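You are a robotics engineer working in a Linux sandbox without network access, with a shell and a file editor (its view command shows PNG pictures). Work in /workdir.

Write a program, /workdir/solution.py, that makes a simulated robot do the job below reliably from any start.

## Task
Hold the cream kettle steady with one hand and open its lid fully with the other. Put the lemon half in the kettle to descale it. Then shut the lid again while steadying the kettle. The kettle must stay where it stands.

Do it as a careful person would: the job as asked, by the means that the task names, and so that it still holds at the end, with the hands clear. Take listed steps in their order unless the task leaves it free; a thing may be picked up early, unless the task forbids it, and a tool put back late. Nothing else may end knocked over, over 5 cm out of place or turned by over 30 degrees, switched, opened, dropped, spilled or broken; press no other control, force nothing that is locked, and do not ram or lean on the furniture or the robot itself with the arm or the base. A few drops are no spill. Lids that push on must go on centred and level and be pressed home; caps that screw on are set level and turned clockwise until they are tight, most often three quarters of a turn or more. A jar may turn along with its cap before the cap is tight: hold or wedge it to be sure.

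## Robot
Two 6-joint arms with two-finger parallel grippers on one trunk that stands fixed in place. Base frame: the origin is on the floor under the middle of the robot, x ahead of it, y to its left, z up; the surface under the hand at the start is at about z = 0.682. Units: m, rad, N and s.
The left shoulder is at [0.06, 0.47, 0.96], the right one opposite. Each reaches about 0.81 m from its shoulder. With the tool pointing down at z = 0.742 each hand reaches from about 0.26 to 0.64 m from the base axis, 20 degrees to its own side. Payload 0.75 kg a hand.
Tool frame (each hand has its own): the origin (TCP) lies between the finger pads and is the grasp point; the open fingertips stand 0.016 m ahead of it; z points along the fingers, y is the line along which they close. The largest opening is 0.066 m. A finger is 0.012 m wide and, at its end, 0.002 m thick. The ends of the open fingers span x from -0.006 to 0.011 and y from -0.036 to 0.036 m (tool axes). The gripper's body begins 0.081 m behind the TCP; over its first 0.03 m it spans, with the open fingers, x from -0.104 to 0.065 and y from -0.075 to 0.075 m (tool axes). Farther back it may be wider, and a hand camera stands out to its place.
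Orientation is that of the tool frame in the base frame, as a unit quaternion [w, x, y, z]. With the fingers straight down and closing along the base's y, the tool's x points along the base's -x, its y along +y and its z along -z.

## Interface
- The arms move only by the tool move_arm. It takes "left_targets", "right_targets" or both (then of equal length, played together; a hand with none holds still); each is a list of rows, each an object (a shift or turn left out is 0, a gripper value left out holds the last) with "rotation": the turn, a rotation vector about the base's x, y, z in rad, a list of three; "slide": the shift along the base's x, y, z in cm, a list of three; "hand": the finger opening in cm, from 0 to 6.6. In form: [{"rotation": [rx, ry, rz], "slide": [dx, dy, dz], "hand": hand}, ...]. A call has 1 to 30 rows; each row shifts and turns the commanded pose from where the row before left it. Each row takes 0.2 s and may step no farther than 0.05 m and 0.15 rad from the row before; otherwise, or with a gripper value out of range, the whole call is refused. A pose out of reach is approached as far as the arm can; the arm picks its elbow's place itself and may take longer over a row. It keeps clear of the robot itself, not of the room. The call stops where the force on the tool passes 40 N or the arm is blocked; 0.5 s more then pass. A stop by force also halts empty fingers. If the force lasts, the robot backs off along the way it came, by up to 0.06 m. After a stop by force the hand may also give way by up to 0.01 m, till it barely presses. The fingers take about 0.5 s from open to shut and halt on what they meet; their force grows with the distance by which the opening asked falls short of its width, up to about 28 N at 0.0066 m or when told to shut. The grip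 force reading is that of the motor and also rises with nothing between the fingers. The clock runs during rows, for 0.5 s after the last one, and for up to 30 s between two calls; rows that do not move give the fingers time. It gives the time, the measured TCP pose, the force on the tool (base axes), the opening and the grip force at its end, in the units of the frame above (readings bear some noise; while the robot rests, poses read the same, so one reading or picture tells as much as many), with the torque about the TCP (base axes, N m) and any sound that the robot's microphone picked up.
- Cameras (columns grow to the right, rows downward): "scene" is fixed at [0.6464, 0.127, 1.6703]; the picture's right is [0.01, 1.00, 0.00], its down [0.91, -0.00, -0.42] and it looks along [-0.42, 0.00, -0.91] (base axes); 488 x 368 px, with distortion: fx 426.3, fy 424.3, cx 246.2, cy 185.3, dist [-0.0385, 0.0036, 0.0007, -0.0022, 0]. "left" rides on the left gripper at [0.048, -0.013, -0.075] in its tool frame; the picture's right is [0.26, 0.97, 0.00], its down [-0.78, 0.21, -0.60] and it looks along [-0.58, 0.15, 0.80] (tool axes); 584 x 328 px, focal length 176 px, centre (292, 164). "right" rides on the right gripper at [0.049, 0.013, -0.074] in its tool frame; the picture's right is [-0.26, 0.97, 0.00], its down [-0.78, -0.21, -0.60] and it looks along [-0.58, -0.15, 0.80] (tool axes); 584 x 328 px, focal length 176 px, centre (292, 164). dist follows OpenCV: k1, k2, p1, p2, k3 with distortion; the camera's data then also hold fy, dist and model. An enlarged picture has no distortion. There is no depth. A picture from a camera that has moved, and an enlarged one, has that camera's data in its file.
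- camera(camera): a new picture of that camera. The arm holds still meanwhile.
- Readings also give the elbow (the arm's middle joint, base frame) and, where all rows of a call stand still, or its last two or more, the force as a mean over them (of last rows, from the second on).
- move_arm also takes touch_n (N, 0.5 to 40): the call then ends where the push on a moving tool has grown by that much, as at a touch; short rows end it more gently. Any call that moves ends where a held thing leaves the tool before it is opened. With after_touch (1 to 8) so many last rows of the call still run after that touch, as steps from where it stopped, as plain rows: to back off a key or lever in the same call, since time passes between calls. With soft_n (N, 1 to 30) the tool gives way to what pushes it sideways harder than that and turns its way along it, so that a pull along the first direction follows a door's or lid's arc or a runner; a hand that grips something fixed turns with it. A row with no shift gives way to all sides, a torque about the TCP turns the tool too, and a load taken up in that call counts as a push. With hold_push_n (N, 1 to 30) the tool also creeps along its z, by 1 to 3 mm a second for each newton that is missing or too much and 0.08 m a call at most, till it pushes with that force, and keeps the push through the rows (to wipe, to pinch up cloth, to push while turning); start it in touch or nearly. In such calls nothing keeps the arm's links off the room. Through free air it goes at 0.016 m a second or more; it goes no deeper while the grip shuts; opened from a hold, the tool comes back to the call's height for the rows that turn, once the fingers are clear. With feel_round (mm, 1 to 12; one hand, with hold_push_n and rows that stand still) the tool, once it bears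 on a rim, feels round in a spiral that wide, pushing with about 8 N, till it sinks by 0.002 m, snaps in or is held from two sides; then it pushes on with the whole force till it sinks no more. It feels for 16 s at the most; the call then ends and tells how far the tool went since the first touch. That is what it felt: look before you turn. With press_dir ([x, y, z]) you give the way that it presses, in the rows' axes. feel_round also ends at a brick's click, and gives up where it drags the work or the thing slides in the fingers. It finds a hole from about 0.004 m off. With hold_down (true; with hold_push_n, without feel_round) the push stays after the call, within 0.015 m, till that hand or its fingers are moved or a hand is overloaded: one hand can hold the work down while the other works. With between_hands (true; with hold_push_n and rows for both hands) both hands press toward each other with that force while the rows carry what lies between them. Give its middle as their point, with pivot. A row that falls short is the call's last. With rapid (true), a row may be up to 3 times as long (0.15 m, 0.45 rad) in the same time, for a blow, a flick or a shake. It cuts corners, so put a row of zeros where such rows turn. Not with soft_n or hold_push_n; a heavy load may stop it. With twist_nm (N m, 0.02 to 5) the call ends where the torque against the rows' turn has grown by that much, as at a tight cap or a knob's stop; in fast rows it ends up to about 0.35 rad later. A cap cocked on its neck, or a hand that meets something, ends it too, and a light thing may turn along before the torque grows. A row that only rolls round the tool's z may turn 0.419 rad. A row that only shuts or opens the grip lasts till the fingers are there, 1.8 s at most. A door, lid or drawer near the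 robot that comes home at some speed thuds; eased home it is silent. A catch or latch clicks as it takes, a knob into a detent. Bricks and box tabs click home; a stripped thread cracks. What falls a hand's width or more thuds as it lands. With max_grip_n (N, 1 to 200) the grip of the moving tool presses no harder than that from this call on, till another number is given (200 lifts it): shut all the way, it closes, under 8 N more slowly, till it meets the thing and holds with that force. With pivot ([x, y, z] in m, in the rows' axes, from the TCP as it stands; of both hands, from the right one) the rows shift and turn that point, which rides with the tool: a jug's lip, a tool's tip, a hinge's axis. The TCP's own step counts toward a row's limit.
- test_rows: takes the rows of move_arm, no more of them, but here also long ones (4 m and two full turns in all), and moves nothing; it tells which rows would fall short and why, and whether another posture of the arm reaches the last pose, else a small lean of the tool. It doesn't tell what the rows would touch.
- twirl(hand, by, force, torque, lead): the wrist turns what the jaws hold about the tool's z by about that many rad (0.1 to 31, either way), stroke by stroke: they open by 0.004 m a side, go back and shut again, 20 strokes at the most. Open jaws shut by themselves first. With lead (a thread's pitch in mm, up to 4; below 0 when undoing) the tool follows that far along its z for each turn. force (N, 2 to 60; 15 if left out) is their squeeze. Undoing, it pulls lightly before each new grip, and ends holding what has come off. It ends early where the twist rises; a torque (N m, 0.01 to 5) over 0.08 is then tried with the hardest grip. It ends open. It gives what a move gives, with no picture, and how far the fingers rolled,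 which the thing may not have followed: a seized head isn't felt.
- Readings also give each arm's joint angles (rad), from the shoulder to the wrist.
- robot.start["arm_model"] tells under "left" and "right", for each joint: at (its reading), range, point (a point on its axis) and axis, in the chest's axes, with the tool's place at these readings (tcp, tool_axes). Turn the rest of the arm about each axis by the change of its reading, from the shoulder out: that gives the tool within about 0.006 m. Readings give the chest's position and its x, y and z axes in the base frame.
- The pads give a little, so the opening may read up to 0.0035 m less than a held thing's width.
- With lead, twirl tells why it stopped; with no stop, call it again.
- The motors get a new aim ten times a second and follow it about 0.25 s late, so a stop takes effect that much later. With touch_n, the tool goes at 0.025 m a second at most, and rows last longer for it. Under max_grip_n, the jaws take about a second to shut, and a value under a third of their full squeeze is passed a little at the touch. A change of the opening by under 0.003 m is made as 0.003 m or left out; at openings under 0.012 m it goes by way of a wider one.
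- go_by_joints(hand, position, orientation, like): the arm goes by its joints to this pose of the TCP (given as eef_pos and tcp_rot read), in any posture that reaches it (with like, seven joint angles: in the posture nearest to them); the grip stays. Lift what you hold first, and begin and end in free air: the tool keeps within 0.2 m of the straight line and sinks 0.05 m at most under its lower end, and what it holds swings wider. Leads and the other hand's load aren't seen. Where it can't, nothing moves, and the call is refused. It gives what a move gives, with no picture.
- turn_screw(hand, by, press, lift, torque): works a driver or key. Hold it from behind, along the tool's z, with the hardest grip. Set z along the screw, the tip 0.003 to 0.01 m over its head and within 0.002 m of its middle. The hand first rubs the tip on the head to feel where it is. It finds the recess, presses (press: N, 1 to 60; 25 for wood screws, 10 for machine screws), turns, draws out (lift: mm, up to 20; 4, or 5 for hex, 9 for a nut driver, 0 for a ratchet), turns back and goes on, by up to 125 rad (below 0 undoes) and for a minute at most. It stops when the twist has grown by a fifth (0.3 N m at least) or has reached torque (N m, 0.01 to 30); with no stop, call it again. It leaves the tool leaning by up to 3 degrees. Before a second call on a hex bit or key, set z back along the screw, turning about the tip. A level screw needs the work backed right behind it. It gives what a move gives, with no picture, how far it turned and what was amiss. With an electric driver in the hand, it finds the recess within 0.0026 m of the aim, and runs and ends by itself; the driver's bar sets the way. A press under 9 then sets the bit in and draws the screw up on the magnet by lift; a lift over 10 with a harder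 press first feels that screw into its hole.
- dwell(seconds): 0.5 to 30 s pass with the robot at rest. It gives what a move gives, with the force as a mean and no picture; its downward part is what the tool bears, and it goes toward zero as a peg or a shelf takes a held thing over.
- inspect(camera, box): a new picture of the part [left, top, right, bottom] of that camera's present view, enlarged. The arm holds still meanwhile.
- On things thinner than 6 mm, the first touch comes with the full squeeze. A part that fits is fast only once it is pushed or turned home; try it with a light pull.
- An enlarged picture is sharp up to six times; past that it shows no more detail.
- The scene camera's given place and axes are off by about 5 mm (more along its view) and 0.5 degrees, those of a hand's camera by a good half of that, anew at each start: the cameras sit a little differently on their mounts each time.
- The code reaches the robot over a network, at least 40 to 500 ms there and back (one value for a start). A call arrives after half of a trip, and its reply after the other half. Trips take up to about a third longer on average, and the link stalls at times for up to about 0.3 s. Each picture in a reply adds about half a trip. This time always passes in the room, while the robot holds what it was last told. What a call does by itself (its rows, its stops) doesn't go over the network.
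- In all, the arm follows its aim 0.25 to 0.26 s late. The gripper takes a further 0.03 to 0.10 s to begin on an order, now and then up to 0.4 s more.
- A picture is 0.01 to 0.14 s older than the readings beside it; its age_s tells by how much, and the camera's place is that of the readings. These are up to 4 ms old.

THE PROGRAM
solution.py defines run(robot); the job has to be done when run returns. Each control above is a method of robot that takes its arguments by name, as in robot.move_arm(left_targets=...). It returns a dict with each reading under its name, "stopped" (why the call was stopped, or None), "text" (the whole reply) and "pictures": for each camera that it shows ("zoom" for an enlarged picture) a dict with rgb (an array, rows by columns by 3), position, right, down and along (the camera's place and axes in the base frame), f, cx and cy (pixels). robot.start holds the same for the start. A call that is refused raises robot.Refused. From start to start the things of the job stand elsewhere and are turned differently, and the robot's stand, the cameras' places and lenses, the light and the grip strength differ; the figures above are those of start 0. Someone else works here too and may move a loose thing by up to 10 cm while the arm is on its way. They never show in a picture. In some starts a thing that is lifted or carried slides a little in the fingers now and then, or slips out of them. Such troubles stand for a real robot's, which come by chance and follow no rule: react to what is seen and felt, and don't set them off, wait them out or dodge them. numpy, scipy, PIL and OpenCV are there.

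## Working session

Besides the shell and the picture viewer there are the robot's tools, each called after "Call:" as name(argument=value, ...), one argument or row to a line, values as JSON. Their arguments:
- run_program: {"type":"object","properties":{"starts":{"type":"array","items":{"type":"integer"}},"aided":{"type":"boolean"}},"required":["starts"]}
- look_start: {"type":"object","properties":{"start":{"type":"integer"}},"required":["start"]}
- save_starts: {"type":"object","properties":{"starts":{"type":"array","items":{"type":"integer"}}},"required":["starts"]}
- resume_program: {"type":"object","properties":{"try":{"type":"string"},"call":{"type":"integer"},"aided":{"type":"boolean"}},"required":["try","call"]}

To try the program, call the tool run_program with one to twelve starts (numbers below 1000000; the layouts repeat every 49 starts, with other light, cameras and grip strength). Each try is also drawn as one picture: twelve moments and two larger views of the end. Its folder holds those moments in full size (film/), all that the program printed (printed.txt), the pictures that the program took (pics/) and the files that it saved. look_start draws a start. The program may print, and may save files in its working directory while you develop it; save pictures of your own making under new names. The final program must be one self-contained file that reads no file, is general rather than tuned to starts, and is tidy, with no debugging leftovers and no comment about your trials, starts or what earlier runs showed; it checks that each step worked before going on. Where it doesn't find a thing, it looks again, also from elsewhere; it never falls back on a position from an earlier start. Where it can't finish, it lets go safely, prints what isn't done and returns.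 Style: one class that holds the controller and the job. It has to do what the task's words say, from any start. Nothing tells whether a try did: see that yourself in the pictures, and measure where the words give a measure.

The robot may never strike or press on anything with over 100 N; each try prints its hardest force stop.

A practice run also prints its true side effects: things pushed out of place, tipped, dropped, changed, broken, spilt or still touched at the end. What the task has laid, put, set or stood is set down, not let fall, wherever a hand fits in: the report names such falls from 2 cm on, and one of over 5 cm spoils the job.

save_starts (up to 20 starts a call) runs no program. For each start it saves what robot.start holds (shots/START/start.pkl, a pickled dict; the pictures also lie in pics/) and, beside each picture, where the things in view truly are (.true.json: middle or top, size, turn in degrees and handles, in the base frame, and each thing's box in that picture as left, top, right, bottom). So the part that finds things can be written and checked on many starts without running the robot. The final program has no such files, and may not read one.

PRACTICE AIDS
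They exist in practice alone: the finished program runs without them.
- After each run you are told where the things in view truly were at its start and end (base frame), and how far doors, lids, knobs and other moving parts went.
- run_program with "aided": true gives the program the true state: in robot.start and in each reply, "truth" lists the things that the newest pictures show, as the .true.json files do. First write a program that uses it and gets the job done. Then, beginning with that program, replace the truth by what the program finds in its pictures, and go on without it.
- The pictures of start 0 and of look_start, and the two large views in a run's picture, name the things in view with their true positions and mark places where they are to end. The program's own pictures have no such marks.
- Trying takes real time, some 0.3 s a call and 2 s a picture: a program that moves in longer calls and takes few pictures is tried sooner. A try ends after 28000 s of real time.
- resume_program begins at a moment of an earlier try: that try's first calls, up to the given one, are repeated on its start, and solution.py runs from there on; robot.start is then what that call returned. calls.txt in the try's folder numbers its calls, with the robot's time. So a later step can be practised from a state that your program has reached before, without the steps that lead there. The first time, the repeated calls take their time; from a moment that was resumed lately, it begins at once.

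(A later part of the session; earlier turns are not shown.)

Call:
run_program(
  starts=[13,46,9,14,17,18,21,22,23,24,26,28],
  aided=true,
)

```text
start 13: the program ran to its end; ended at 341 s after 212 calls; force stops 2, the hardest at 40 N; side effects: none; picture: runs/029_start13/film.png
truly, at the start (base frame, m): kettle middle [0.464, 0.057, 0.78], turned 7.0 degrees; kettle lid middle [0.436, 0.054, 0.881], turned to -0.0 degrees (shut 0.0, open 82.0); lemon half middle [0.533, -0.138, 0.695], turned 110.0 degrees; lid middle [0.52, 0.265, 0.777], turned -81.0 degrees; apricot jam jar middle [0.52, 0.265, 0.731], turned -81.0 degrees; kettle switch middle [0.5, -0.036, 0.704], turned to -0.0 degrees (shut 0.0, open 14.0); lid middle [0.63, 0.31, 0.777], turned -75.0 degrees
truly, at the end (base frame, m): kettle middle [0.457, 0.045, 0.78], turned 8.0 degrees; kettle lid middle [0.429, 0.042, 0.881], turned to -0.0 degrees (shut 0.0, open 82.0); lid middle [0.52, 0.265, 0.777], turned -81.0 degrees; slice of bread middle [0.449, 0.46, 0.694]; bread tray middle [0.45, 0.53, 0.704], turned -90.0 degrees; toaster browning dial middle [0.573, 0.49, 0.751], turned to 90.0 degrees (shut 0.0, open 180.0)
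truly, parts that move: kettle lid turns from 0 (shut) to 82 (open) degrees: -0 at the start, -0 to 82 on the way, -0 at the end; kettle switch turns from 0 (shut) to 14 (open) degrees: -0 at the start, -0 to -0 on the way, 0 at the end; toaster browning dial turns from 0 (shut) to 180 (open) degrees: 90 at the start, 90 to 90 on the way, 90 at the end; toaster lever slides from 0 (shut) to 60 (open) mm: -0 at the start, -0 to -0 on the way, -0 at the end
Setback while trying to shut the lid: the right arm was stopped
Setback while trying to shut the lid: the right arm was stopped
Done.
real 1315 s, robot 341 s

start 46: the program ran to its end; ended at 512 s after 332 calls; force stops 0; side effects: none; picture: runs/029_start46/film.png
truly, at the start (base frame, m): kettle middle [0.38, 0.042, 0.78], turned 25.0 degrees; kettle lid middle [0.355, 0.031, 0.881], turned to -0.0 degrees (shut 0.0, open 82.0); lemon half middle [0.531, -0.148, 0.695], turned 46.0 degrees; lid middle [0.52, 0.265, 0.777], turned -81.0 degrees; kettle switch middle [0.444, -0.034, 0.704], turned to -0.0 degrees (shut 0.0, open 14.0); apricot jam jar middle [0.52, 0.265, 0.731], turned -81.0 degrees
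truly, at the end (base frame, m): kettle middle [0.381, 0.043, 0.78], turned 25.0 degrees; kettle lid middle [0.355, 0.032, 0.881], turned to -0.0 degrees (shut 0.0, open 82.0); lemon half middle [0.339, 0.012, 0.709], turned -45.0 degrees; lid middle [0.52, 0.265, 0.777], turned -81.0 degrees; slice of bread middle [0.449, 0.46, 0.694]; bread tray middle [0.45, 0.53, 0.704], turned -90.0 degrees; toaster browning dial middle [0.573, 0.49, 0.751], turned to 90.0 degrees (shut 0.0, open 180.0)
truly, parts that move: kettle lid turns from 0 (shut) to 82 (open) degrees: -0 at the start, -0 to 82 on the way, -0 at the end; kettle switch turns from 0 (shut) to 14 (open) degrees: -0 at the start, -0 to -0 on the way, 0 at the end; toaster browning dial turns from 0 (shut) to 180 (open) degrees: 90 at the start, 90 to 90 on the way, 90 at the end; toaster lever slides from 0 (shut) to 60 (open) mm: -0 at the start, -0 to -0 on the way, -0 at the end; igniter button slides from 0 (shut) to 4 (open) mm: -0 at the start, -0 to -0 on the way, -0 at the end; match box lid turns from 0 (shut) to 88 (open) degrees: -0 at the start, -0 to -0 on the way, -0 at the end
Setback with the lemon: the right hand lost its hold
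Setback with the lemon: the right hand lost its hold
Setback with the lemon: the right hand lost its hold
Setback with the lemon: the right hand lost its hold
Setback with the lemon: the right hand lost its hold
Done.
real 1812 s, robot 512 s

start 9: the program ran to its end; ended at 327 s after 232 calls; force stops 1, the hardest at 40 N; side effects: none; picture: runs/029_start9/film.png
truly, at the start (base frame, m): kettle middle [0.555, 0.128, 0.78], turned -77.0 degrees; kettle lid middle [0.549, 0.156, 0.881], turned to -0.0 degrees (shut 0.0, open 82.0); lemon half middle [0.445, -0.123, 0.695], turned -40.0 degrees; lid middle [0.52, 0.315, 0.777], turned -81.0 degrees; apricot jam jar middle [0.52, 0.315, 0.731], turned -81.0 degrees; kettle switch middle [0.467, 0.083, 0.704], turned to -0.0 degrees (shut 0.0, open 14.0); lid middle [0.63, 0.36, 0.777], turned -76.0 degrees
truly, at the end (base frame, m): kettle middle [0.535, 0.135, 0.78], turned -74.0 degrees; kettle lid middle [0.528, 0.162, 0.881], turned to -0.0 degrees (shut 0.0, open 82.0); lid middle [0.52, 0.315, 0.777], turned -81.0 degrees
truly, parts that move: kettle lid turns from 0 (shut) to 82 (open) degrees: -0 at the start, -0 to 82 on the way, -0 at the end; kettle switch turns from 0 (shut) to 14 (open) degrees: -0 at the start, -0 to -0 on the way, 0 at the end; igniter button slides from 0 (shut) to 4 (open) mm: -0 at the start, -0 to -0 on the way, -0 at the end; match box lid turns from 0 (shut) to 88 (open) degrees: -0 at the start, -0 to -0 on the way, -0 at the end; toaster browning dial turns from 0 (shut) to 180 (open) degrees: 90 at the start, 90 to 90 on the way, 90 at the end; toaster lever slides from 0 (shut) to 60 (open) mm: -0 at the start, -0 to -0 on the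 way, -0 at the end; left ring knob turns from 0 (shut) to 160 (open) degrees: 0 at the start, 0 to 0 on the way, 0 at the end
Setback while trying to shut the lid: the left arm was stopped
Done.
real 1219 s, robot 327 s

start 14: the program ran to its end; ended at 260 s after 183 calls; force stops 0; side effects: none; picture: runs/029_start14/film.png
truly, at the start (base frame, m): kettle middle [0.394, 0.049, 0.78], turned -4.0 degrees; kettle lid middle [0.366, 0.051, 0.881], turned to -0.0 degrees (shut 0.0, open 82.0); lemon half middle [0.469, -0.186, 0.695], turned -158.0 degrees; kettle switch middle [0.411, -0.049, 0.704], turned to -0.0 degrees (shut 0.0, open 14.0); lid middle [0.47, 0.265, 0.777], turned -81.0 degrees
truly, at the end (base frame, m): kettle middle [0.393, 0.048, 0.78], turned -3.0 degrees; kettle lid middle [0.365, 0.05, 0.881], turned to -0.0 degrees (shut 0.0, open 82.0); lid middle [0.47, 0.265, 0.777], turned -81.0 degrees; toaster browning dial middle [0.523, 0.49, 0.751], turned to 90.0 degrees (shut 0.0, open 180.0); slice of bread middle [0.399, 0.46, 0.694]; bread tray middle [0.4, 0.53, 0.704], turned -90.0 degrees; toaster lever middle [0.62, 0.501, 0.808], slid to -0.0 (shut 0.0, open 0.06); lid middle [0.58, 0.31, 0.777], turned -76.0 degrees; slice of bread middle [0.399, 0.6, 0.694]
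truly, parts that move: kettle lid turns from 0 (shut) to 82 (open) degrees: -0 at the start, -0 to 82 on the way, -0 at the end; kettle switch turns from 0 (shut) to 14 (open) degrees: -0 at the start, -0 to -0 on the way, 0 at the end; toaster browning dial turns from 0 (shut) to 180 (open) degrees: 90 at the start, 90 to 90 on the way, 90 at the end; toaster lever slides from 0 (shut) to 60 (open) mm: -0 at the start, -0 to -0 on the way, -0 at the end; match box lid turns from 0 (shut) to 88 (open) degrees: -0 at the start, -0 to -0 on the way, -0 at the end; igniter button slides from 0 (shut) to 4 (open) mm: -0 at the start, -0 to -0 on the way, -0 at the end
Done.
real 1002 s, robot 260 s

start 17: the program ran to its end; ended at 432 s after 274 calls; force stops 3, the hardest at 40 N; side effects: none; picture: runs/029_start17/film.png
truly, at the start (base frame, m): kettle middle [0.462, 0.099, 0.78], turned -29.0 degrees; kettle lid middle [0.438, 0.113, 0.881], turned to -0.0 degrees (shut 0.0, open 82.0); lemon half middle [0.454, -0.133, 0.695], turned -140.0 degrees; kettle switch middle [0.437, 0.003, 0.704], turned to -0.0 degrees (shut 0.0, open 14.0); lid middle [0.57, 0.315, 0.777], turned -81.0 degrees
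truly, at the end (base frame, m): kettle middle [0.438, 0.117, 0.78], turned -33.0 degrees; kettle lid middle [0.415, 0.133, 0.881], turned to -0.0 degrees (shut 0.0, open 82.0); lid middle [0.57, 0.315, 0.777], turned -81.0 degrees
truly, parts that move: kettle lid turns from 0 (shut) to 82 (open) degrees: -0 at the start, -0 to 82 on the way, -0 at the end; kettle switch turns from 0 (shut) to 14 (open) degrees: -0 at the start, -0 to -0 on the way, 0 at the end; toaster browning dial turns from 0 (shut) to 180 (open) degrees: 90 at the start, 90 to 90 on the way, 90 at the end; match box lid turns from 0 (shut) to 88 (open) degrees: -0 at the start, -0 to -0 on the way, -0 at the end; igniter button slides from 0 (shut) to 4 (open) mm: -0 at the start, -0 to -0 on the way, -0 at the end
Setback while trying to shut the lid: the left arm was stopped
Setback while trying to shut the lid: the lid did not latch
Done.
real 1478 s, robot 432 s

start 18: the program ran to its end; ended at 337 s after 177 calls; force stops 0; side effects: none; picture: runs/029_start18/film.png
truly, at the start (base frame, m): kettle middle [0.477, 0.126, 0.78], turned -155.0 degrees; kettle lid middle [0.503, 0.137, 0.881], turned to -0.0 degrees (shut 0.0, open 82.0); lemon half middle [0.359, -0.145, 0.695], turned 165.0 degrees; lid middle [0.52, 0.365, 0.777], turned -81.0 degrees; kettle switch middle [0.415, 0.203, 0.704], turned to -0.0 degrees (shut 0.0, open 14.0); apricot jam jar middle [0.52, 0.365, 0.731], turned -81.0 degrees
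truly, at the end (base frame, m): kettle middle [0.481, 0.124, 0.78], turned -155.0 degrees; kettle lid middle [0.506, 0.136, 0.881], turned to -0.0 degrees (shut 0.0, open 82.0); lid middle [0.52, 0.365, 0.777], turned -81.0 degrees; apricot jam jar middle [0.52, 0.365, 0.731], turned -81.0 degrees; slice of bread middle [0.449, 0.56, 0.694]
truly, parts that move: kettle lid turns from 0 (shut) to 82 (open) degrees: -0 at the start, -0 to 82 on the way, -0 at the end; kettle switch turns from 0 (shut) to 14 (open) degrees: -0 at the start, -0 to -0 on the way, 0 at the end; toaster browning dial turns from 0 (shut) to 180 (open) degrees: 90 at the start, 90 to 90 on the way, 90 at the end; toaster lever slides from 0 (shut) to 60 (open) mm: -0 at the start, -0 to -0 on the way, -0 at the end; match box lid turns from 0 (shut) to 88 (open) degrees: -0 at the start, -0 to -0 on the way, -0 at the end
Done.
real 1154 s, robot 336 s

start 21: the program ran to its end; ended at 295 s after 205 calls; force stops 0; side effects: none; picture: runs/029_start21/film.png
truly, at the start (base frame, m): kettle middle [0.473, 0.147, 0.78], turned -163.0 degrees; kettle lid middle [0.5, 0.154, 0.881], turned to -0.0 degrees (shut 0.0, open 82.0); lemon half middle [0.515, -0.043, 0.695], turned -9.0 degrees; lid middle [0.52, 0.315, 0.777], turned -81.0 degrees
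truly, at the end (base frame, m): kettle middle [0.48, 0.142, 0.78], turned -162.0 degrees; kettle lid middle [0.507, 0.15, 0.881], turned to -0.0 degrees (shut 0.0, open 82.0); lid middle [0.52, 0.315, 0.777], turned -81.0 degrees; slice of bread middle [0.449, 0.51, 0.694]; bread tray middle [0.45, 0.58, 0.704], turned -90.0 degrees; toaster browning dial middle [0.573, 0.54, 0.751], turned to 90.0 degrees (shut 0.0, open 180.0)
truly, parts that move: kettle lid turns from 0 (shut) to 82 (open) degrees: -0 at the start, -0 to 82 on the way, -0 at the end; kettle switch turns from 0 (shut) to 14 (open) degrees: -0 at the start, -0 to -0 on the way, 0 at the end; toaster browning dial turns from 0 (shut) to 180 (open) degrees: 90 at the start, 90 to 90 on the way, 90 at the end; toaster lever slides from 0 (shut) to 60 (open) mm: -0 at the start, -0 to -0 on the way, -0 at the end
Setback with the lemon: the right hand lost its hold
Done.
real 1062 s, robot 295 s

start 22: the program ran to its end; ended at 345 s after 221 calls; force stops 1, the hardest at 40 N; side effects: none; picture: runs/029_start22/film.png
truly, at the start (base frame, m): kettle middle [0.407, 0.149, 0.78], turned -154.0 degrees; kettle lid middle [0.432, 0.161, 0.881], turned to -0.0 degrees (shut 0.0, open 82.0); lemon half middle [0.518, -0.035, 0.695], turned -164.0 degrees; lid middle [0.52, 0.365, 0.777], turned -81.0 degrees; apricot jam jar middle [0.52, 0.365, 0.731], turned -81.0 degrees; lid middle [0.63, 0.41, 0.777], turned -76.0 degrees; kettle switch middle [0.343, 0.226, 0.704], turned to -0.0 degrees (shut 0.0, open 14.0); strawberry jam jar middle [0.63, 0.41, 0.731], turned -76.0 degrees; slice of bread middle [0.449, 0.56, 0.694]; toaster lever middle [0.67, 0.601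, 0.808], slid to -0.0 (shut 0.0, open 0.06)
truly, at the end (base frame, m): kettle middle [0.412, 0.151, 0.78], turned -150.0 degrees; kettle lid middle [0.436, 0.164, 0.881], turned to -0.0 degrees (shut 0.0, open 82.0); lid middle [0.52, 0.365, 0.777], turned -81.0 degrees; apricot jam jar middle [0.52, 0.365, 0.731], turned -81.0 degrees; slice of bread middle [0.449, 0.56, 0.694]
truly, parts that move: kettle lid turns from 0 (shut) to 82 (open) degrees: -0 at the start, -0 to 82 on the way, -0 at the end; kettle switch turns from 0 (shut) to 14 (open) degrees: -0 at the start, -0 to -0 on the way, 0 at the end; toaster lever slides from 0 (shut) to 60 (open) mm: -0 at the start, -0 to -0 on the way, -0 at the end; toaster browning dial turns from 0 (shut) to 180 (open) degrees: 90 at the start, 90 to 90 on the way, 90 at the end
Setback while trying to shut the lid: the lid did not latch
Done.
real 1272 s, robot 345 s

start 23: the program ran to its end; ended at 320 s after 208 calls; force stops 0; side effects: none; picture: runs/029_start23/film.png
truly, at the start (base frame, m): kettle middle [0.36, 0.164, 0.78], turned 75.0 degrees; kettle lid middle [0.352, 0.137, 0.881], turned to -0.0 degrees (shut 0.0, open 82.0); lemon half middle [0.463, -0.109, 0.695], turned 99.0 degrees; lid middle [0.52, 0.365, 0.777], turned -81.0 degrees; apricot jam jar middle [0.52, 0.365, 0.731], turned -81.0 degrees; kettle switch middle [0.46, 0.162, 0.704], turned to -0.0 degrees (shut 0.0, open 14.0); lid middle [0.63, 0.41, 0.777], turned -75.0 degrees; strawberry jam jar middle [0.63, 0.41, 0.731], turned -75.0 degrees
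truly, at the end (base frame, m): kettle middle [0.359, 0.164, 0.78], turned 75.0 degrees; kettle lid middle [0.351, 0.137, 0.881], turned to -0.0 degrees (shut 0.0, open 82.0); lid middle [0.52, 0.365, 0.777], turned -81.0 degrees; apricot jam jar middle [0.52, 0.365, 0.731], turned -81.0 degrees; slice of bread middle [0.449, 0.56, 0.694]
truly, parts that move: kettle lid turns from 0 (shut) to 82 (open) degrees: -0 at the start, -0 to 82 on the way, -0 at the end; kettle switch turns from 0 (shut) to 14 (open) degrees: -0 at the start, -0 to -0 on the way, 0 at the end; toaster browning dial turns from 0 (shut) to 180 (open) degrees: 90 at the start, 90 to 90 on the way, 90 at the end; toaster lever slides from 0 (shut) to 60 (open) mm: -0 at the start, -0 to -0 on the way, -0 at the end
Setback with the lemon: the right hand lost its hold
Done.
real 1305 s, robot 320 s

start 24: the program ran to its end; ended at 280 s after 172 calls; force stops 0; side effects: none; picture: runs/029_start24/film.png
truly, at the start (base frame, m): kettle middle [0.37, 0.089, 0.78], turned 173.0 degrees; kettle lid middle [0.398, 0.085, 0.881], turned to -0.0 degrees (shut 0.0, open 82.0); lemon half middle [0.424, -0.142, 0.695], turned -54.0 degrees; lid middle [0.52, 0.265, 0.777], turned -81.0 degrees; kettle switch middle [0.358, 0.188, 0.704], turned to -0.0 degrees (shut 0.0, open 14.0); apricot jam jar middle [0.52, 0.265, 0.731], turned -81.0 degrees; lid middle [0.63, 0.31, 0.777], turned -75.0 degrees; slice of bread middle [0.449, 0.46, 0.694]; strawberry jam jar middle [0.63, 0.31, 0.731], turned -75.0 degrees
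truly, at the end (base frame, m): kettle middle [0.373, 0.087, 0.78], turned 174.0 degrees; kettle lid middle [0.4, 0.084, 0.881], turned to -0.0 degrees (shut 0.0, open 82.0); lid middle [0.52, 0.265, 0.777], turned -81.0 degrees; slice of bread middle [0.449, 0.46, 0.694]; bread tray middle [0.45, 0.53, 0.704], turned -90.0 degrees; toaster browning dial middle [0.573, 0.49, 0.751], turned to 90.0 degrees (shut 0.0, open 180.0)
truly, parts that move: kettle lid turns from 0 (shut) to 82 (open) degrees: -0 at the start, -0 to 82 on the way, -0 at the end; kettle switch turns from 0 (shut) to 14 (open) degrees: -0 at the start, -0 to -0 on the way, 0 at the end; toaster browning dial turns from 0 (shut) to 180 (open) degrees: 90 at the start, 90 to 90 on the way, 90 at the end; toaster lever slides from 0 (shut) to 60 (open) mm: -0 at the start, -0 to -0 on the way, -0 at the end
Done.
real 1040 s, robot 280 s

start 26: the program ran to its end; ended at 257 s after 179 calls; force stops 0; side effects: none; picture: runs/029_start26/film.png
truly, at the start (base frame, m): kettle middle [0.406, 0.117, 0.78], turned -88.0 degrees; kettle lid middle [0.406, 0.146, 0.881], turned to -0.0 degrees (shut 0.0, open 82.0); lemon half middle [0.379, -0.057, 0.695], turned -154.0 degrees; lid middle [0.52, 0.315, 0.777], turned -81.0 degrees; kettle switch middle [0.311, 0.089, 0.704], turned to -0.0 degrees (shut 0.0, open 14.0); apricot jam jar middle [0.52, 0.315, 0.731], turned -81.0 degrees; lid middle [0.63, 0.36, 0.777], turned -76.0 degrees
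truly, at the end (base frame, m): kettle middle [0.407, 0.118, 0.78], turned -89.0 degrees; kettle lid middle [0.407, 0.146, 0.881], turned to -0.0 degrees (shut 0.0, open 82.0); lid middle [0.52, 0.315, 0.777], turned -81.0 degrees; slice of bread middle [0.449, 0.51, 0.694]
truly, parts that move: kettle lid turns from 0 (shut) to 82 (open) degrees: -0 at the start, -0 to 82 on the way, -0 at the end; kettle switch turns from 0 (shut) to 14 (open) degrees: -0 at the start, -0 to -0 on the way, 0 at the end; toaster browning dial turns from 0 (shut) to 180 (open) degrees: 90 at the start, 90 to 90 on the way, 90 at the end; toaster lever slides from 0 (shut) to 60 (open) mm: -0 at the start, -0 to -0 on the way, -0 at the end; match box lid turns from 0 (shut) to 88 (open) degrees: -0 at the start, -0 to -0 on the way, -0 at the end
Done.
real 978 s, robot 257 s

start 28: the program ran to its end; ended at 333 s after 242 calls; force stops 0; side effects: none; picture: runs/029_start28/film.png
truly, at the start (base frame, m): kettle middle [0.429, 0.047, 0.78], turned -44.0 degrees; kettle lid middle [0.409, 0.067, 0.881], turned to -0.0 degrees (shut 0.0, open 82.0); lemon half middle [0.472, -0.25, 0.695], turned -162.0 degrees; lid middle [0.52, 0.265, 0.777], turned -81.0 degrees; kettle switch middle [0.38, -0.039, 0.704], turned to -0.0 degrees (shut 0.0, open 14.0); apricot jam jar middle [0.52, 0.265, 0.731], turned -81.0 degrees
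truly, at the end (base frame, m): kettle middle [0.429, 0.048, 0.78], turned -44.0 degrees; kettle lid middle [0.409, 0.067, 0.881], turned to -0.0 degrees (shut 0.0, open 82.0); lid middle [0.52, 0.265, 0.777], turned -81.0 degrees; slice of bread middle [0.449, 0.46, 0.694]; bread tray middle [0.45, 0.53, 0.704], turned -90.0 degrees; toaster browning dial middle [0.573, 0.49, 0.751], turned to 90.0 degrees (shut 0.0, open 180.0)
truly, parts that move: kettle lid turns from 0 (shut) to 82 (open) degrees: -0 at the start, -0 to 82 on the way, -0 at the end; kettle switch turns from 0 (shut) to 14 (open) degrees: -0 at the start, -0 to -0 on the way, 0 at the end; toaster browning dial turns from 0 (shut) to 180 (open) degrees: 90 at the start, 90 to 90 on the way, 90 at the end; toaster lever slides from 0 (shut) to 60 (open) mm: -0 at the start, -0 to -0 on the way, -0 at the end; igniter button slides from 0 (shut) to 4 (open) mm: -0 at the start, -0 to -0 on the way, -0 at the end; match box lid turns from 0 (shut) to 88 (open) degrees: -0 at the start, -0 to -0 on the way, -0 at the end
Setback with the lemon: the right hand lost its hold
Done.
real 1212 s, robot 333 s
```

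```bash
cd /workdir; for s in 9 17; do echo "=== $s"; awk '/> shut_lid/{f=1} f' runs/029_start$s/log.txt | cut -c1-175 | sed 's/L \[[^]]*\]//; s/tilt 0//g' | head -62; done
```

```text
=== 9
  200  > shut_lid
  200   > hold_kettle
  200    plan right 3.5 {'at': 16.0, 'azimuth': 292.5, 'elevation': 12.0, 'flip': 1.0, 'roll': 0.0, 'shy': -0.003}
  202    gap r 0.044 -> 0.0436 0.1
  208    see 34 right 0.41 n223 s1 ok lw0.44 K [0.545 0.16  4.939] lid 82.1  [ 13.   3.  -5. -47. -22.  -5.]
  211    move r err [ 1.1 -0.4  1.2] calls 1 F18 strain 0.7
  211    see 35 right 0.35 n216 s1 ok lw0.51 K [0.545 0.161 4.938] lid 82.1  [ 15.   3.  -4. -42. -22.  -2.]
  214    move r err [ 0.4  1.1 -0. ] calls 1 F15 strain 0.7
  215    gap r 0.0 -> 0.0224 28.9
  217    lean r [-1.5  0.  -5. ] moved [ 1.   0.6 -1.6] F14 gap 0.0216
  217   TRUE after hold_kettle K [0.556, 0.128] -77.0  lid 81.8  tilt 180
  217   see 36 scene 0.53 n297 s0 ok lw0.31 K [0.545 0.16  4.94 ] lid 81.7  
  217   > lower_with_fingers
  217    knob {'azimuth': 3.56, 'elevation': 1.13, 'follow': 0.0, 'flip': 1.0, 'sweep': 0.2}
  219    gap l 0.066 -> 0.066 0.0
  226    see 37 left 0.42 n131 s6 ok lw0.31 K [0.545 0.16  4.94 ] lid 81.7  [ 22. -23.  25. -53.  -6. -40.]
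  228    move l err [-1.9 -0.8 -0.1] calls 1 F19 strain 1.6
  228    see 38 left 0.41 n95 s4 ok lw0.33 K [0.545 0.16  4.94 ] lid 81.8  [ 24. -28.  27. -54. -11. -44.]
  230    move l err [-0.7 -0.8  1. ] calls 1 F22 strain 0.8
  231    gap l 0.05 -> 0.0504 1.7
  235    follow l err [-0.1  3.3 12.8] F20 strain [-1.7 -1.2 -4.2]
  235    TRUE  K [0.556, 0.128] -78.0  lid 63.4
  236    gap l 0.066 -> 0.066 0.0
  241    follow l err [1.1 2.1 8.1] F21 strain [-1.2  0.5 -0.7]
  241    TRUE  K [0.556, 0.128] -78.0  lid 3.3
  243    follow l err [ 9.5 -8.8 -7.4] F35 strain [-9.   9.   7.5]
  243    TRUE  K [0.541, 0.141] -77.0  lid 3.2
  245    !! stopped in row 4 (left hand): the force on the tool passed its limit at 40  [] {'left': 14, 'right': 5}
  245   TRUE after lower_with_fingers K [0.525, 0.152] -75.0  lid 3.9
  245  TRUE after shut_lid K [0.525, 0.152] -75.0  lid 4.0
Setback while trying to shut the lid: the left arm was stopped
  245  > recover
  249   move l err [ 2.5 -1.  -4.5] calls 1 F18 strain 5.2
  258   gap r 0.044 -> 0.0448 2.6
  263   move r err [ 3.4 -5.4 -5.6] calls 1 F20 strain 8.0
  269   see 39 scene 0.54 n298 s2 ok lw0.54 K [0.523 0.166 4.979] lid 2.9  
  269   see 40 scene 0.58 n298 s0 ok lw0.55 K [0.523 0.166 4.984] lid 2.9  
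  269  TRUE after recover K [0.536, 0.134] -75.0  lid 2.9
  269  > shut_lid
  269   > hold_kettle
  269    plan right 3.0 {'at': 16.0, 'azimuth': 307.5, 'elevation': 12.0, 'flip': 1.0, 'roll': 0.0, 'shy': -0.003}
  282    see 41 right 0.36 n245 s3 ok lw0.26 K [0.523 0.165 4.985] lid 2.1  [ 17.   0.   1. -44. -16.   4.]
  285    move r err [-0.9  0.1 -0.2] calls 1 F18 strain 0.5
  285    see 42 right 0.38 n234 s1 ok lw0.19 K [0.523 0.165 4.985] lid 2.2  [ 18.   1.   1. -44. -18.   2.]
  288    move r err [-0.2  0.8  0.2] calls 1 F21 strain 0.6
  289    gap r 0.0 -> 0.0224 28.5
  291    lean r [-1.5  0.  -5. ] moved [ 0.3 -0.  -0.7] F13 gap 0.022
  291   TRUE after hold_kettle K [0.536, 0.134] -74.0  lid 2.9
  291   see 43 scene 0.60 n266 s0 ok lw0.54 K [0.523 0.164 4.987] lid 2.5  
  291   > grip_knob
  291    knob {'azimuth': 3.35, 'elevation': 1.13, 'follow': 0.0, 'flip': 1.0, 'sweep': 0.2}
  293    gap l 0.048 -> 0.048 0.0
  296    see 44 left 0.51 n139 s7 ok lw0.48 K [0.523 0.165 4.985] lid 4.0  [ 21. -22.  28. -54. -15. -40.]
  298    move l err [1.1 1.  0.9] calls 1 F7 strain 2.1
  298    see 45 left 0.51 n97 s3 ok lw0.48 K [0.523 0.165 4.985] lid 3.8  [ 17. -19.  26. -54. -19. -44.]
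  300    move l err [ 0.  -0.   1.3] calls 1 F20 strain 1.4
  302    gap l 0.0 -> 0.0224 29.0
  302   TRUE after grip_knob K [0.535, 0.134] -74.0  lid 3.1
  302   > press_home
  303    lean l [-0.8  0.  -4. ] moved [-0.8 -0.5 -0.9] F10 gap 0.0224
  304    lean l [-1.4  0.  -7. ] moved [-1.6  0.2 -2. ] F11 gap 0.0224
  306    !!  ['heard: click'] {'left': 23, 'right': 13}
=== 17
  228  > shut_lid
  228   > hold_kettle
  228    plan right 2.3 {'at': 6.0, 'azimuth': 285.0, 'elevation': 12.0, 'flip': 1.0, 'roll': 0.0, 'shy': -0.003}
  230    gap r 0.044 -> 0.0446 0.0
  237    see 34 right 0.46 n196 s14 ok lw0.31 K [0.439 0.111 5.779] lid 81.9  [ -7.  11. -16.   2.  -2. -50.]
  240    move r err [-0.3  0.5 -0.4] calls 1 F20 strain 0.0
  240    see 35 right 0.40 n162 s5 ok lw0.31 K [0.44  0.112 5.781] lid 81.8  [ -8.  16. -21.   4.   6. -56.]
  243    move r err [0.8 0.1 0.6] calls 1 F21 strain 0.8
  244    gap r 0.0 -> 0.023 27.7
  247    lean r [-1.5  0.  -5. ] moved [-0.  -0.1 -0.8] F12 gap 0.0223
  247   TRUE after hold_kettle K [0.462, 0.099] -29.0  lid 81.8  tilt 180
  247   see 36 scene 0.46 n261 s0 ok lw0.43 K [0.44  0.112 5.778] lid 81.7  
  247   > lower_with_fingers
  247    knob {'azimuth': 2.93, 'elevation': 1.36, 'follow': 0.0, 'flip': 1.0, 'sweep': 0.2}
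  252    see 37 left 0.48 n128 s6 ok lw0.26 K [0.44  0.112 5.778] lid 81.8  [-10. -12.   5.  -3. -50.  -8.]
  254    move l err [ 0.1 -0.5  1.2] calls 1 F16 strain 0.4
  254    see 38 left 0.40 n75 s1 ok lw0.29 K [0.439 0.112 5.779] lid 81.8  [-11. -16.   7.  -5. -47.  -7.]
  257    move l err [ 0.3 -0.3  1. ] calls 1 F16 strain 1.2
  258    gap l 0.05 -> 0.0497 0.1
  262    follow l err [ 0.1 -1.2 -0.5] F18 strain [-0.1  0.7  0.5]
  262    TRUE  K [0.462, 0.099] -29.0  lid 61.2
  263    gap l 0.066 -> 0.0659 0.3
  269    follow l err [ 4.2 -2.2  8.6] F23 strain [-3.7  1.3 -4.3]
  269    TRUE  K [0.461, 0.099] -29.0  lid 2.9
  272    follow l err [ 3.4  7.3 -7.4] F33 strain [-3.  -7.5  7.3]
  272    TRUE  K [0.443, 0.114] -31.0  lid 2.8
  274    !! stopped in row 4 (left hand): the force on the tool passed its limit at 40  ['heard: click'] {'left': 13, 'right': 2}
  274   TRUE after lower_with_fingers K [0.438, 0.118] -32.0  lid -0.0
  274  TRUE after shut_lid K [0.438, 0.118] -32.0  lid -0.0
Setback while trying to shut the lid: the left arm was stopped
  274  > recover
  278   move l err [ 4.7  2.8 -8. ] calls 1 F15 strain 7.4
  286   gap r 0.044 -> 0.0439 0.0
  290   move r err [-0.7 -0.1 -4.2] calls 1 F20 strain 3.6
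  297   see 39 scene 0.44 n325 s0 ok lw0.51 K [0.415 0.133 5.73 ] lid 2.9  
  297   see 40 scene 0.51 n325 s1 ok lw0.65 K [0.416 0.132 5.722] lid 3.0  
  297  TRUE after recover K [0.439, 0.118] -32.0  lid -0.0
  297  > shut_lid
  297   > hold_kettle
  297    plan right 2.3 {'at': 6.0, 'azimuth': 285.0, 'elevation': 12.0, 'flip': 1.0, 'roll': 0.0, 'shy': -0.003}
  312    see 41 right 0.52 n143 s10 ok lw0.41 K [0.416 0.133 5.72 ] lid 1.4  [ -4.  12. -20.  -3.  -7. -52.]
  316    move r err [-0.9  0.6 -0.9] calls 1 F18 strain 0.2
  316    see 42 right 0.49 n114 s1 ok lw0.47 K [0.416 0.133 5.72 ] lid 1.2  [ -4.  14. -21.  -0.  -7. -51.]
  318    move r err [-1.1  0.2  0.6] calls 1 F19 strain 1.3
  320    gap r 0.0 -> 0.0238 27.8
  322    lean r [-1.5  0.  -5. ] moved [ 0.6 -0.3 -0.6] F17 gap 0.0234
  322   TRUE after hold_kettle K [0.439, 0.118] -32.0  lid -0.0
  322   see 43 scene 0.51 n292 s0 ok lw0.63 K [0.416 0.133 5.721] lid 1.6  
  322   > grip_knob
  322    knob {'azimuth': 2.93, 'elevation': 1.36, 'follow': 0.0, 'flip': 1.0, 'sweep': 0.2}
  325    gap l 0.048 -> 0.0475 0.1
  328    see 44 left 0.61 n162 s2 ok lw0.54 K [0.416 0.133 5.719] lid 2.6  [-10. -13.  10.  -3. -53. -10.]
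  330    move l err [-1.7 -1.4  0.8] calls 1 F7 strain 1.4
  330    see 45 left 0.58 n120 s1 ok lw0.44 K [0.416 0.133 5.718] lid 2.9  [-10. -13.   9.  -1. -51. -14.]
  332    move l err [0.  1.  0.1] calls 1 F6 strain 0.7
  334    gap l 0.0 -> 0.0227 28.1
  334   TRUE after grip_knob K [0.439, 0.118] -32.0  lid -0.0
  334   > press_home
  335    lean l [-0.8  0.  -4. ] moved [ 0.1 -0.   0.9] F13 gap 0.0227
  337    lean l [-1.4  0.  -7. ] moved [-0.2  0.4  0.9] F16 gap 0.0227
  338    lean l [ -2.   0. -10.] moved [-0.2  0.4  0.9] F20 gap 0.0227
  339    lean l [ -2.6   0.  -13. ] moved [-0.2  0.4  0.9] F28 gap 0.0227
```

```bash
cd /workdir && wc -l src/*.py && ls runs | tail -30
```

```text
  248 src/a_geometry.py
  386 src/b_planner.py
  359 src/c_vision.py
  669 src/d_job.py
   73 src/e_debug.py
 1735 total
025_start35
026_start2
026_start35
027_start2
027_start25
027_start35
028_start10
028_start11
028_start13
028_start2
028_start25
028_start35
028_start4
028_start44
028_start46
028_start6
028_start8
028_start9
029_start13
029_start14
029_start17
029_start18
029_start21
029_start22
029_start23
029_start24
029_start26
029_start28
029_start46
029_start9
```

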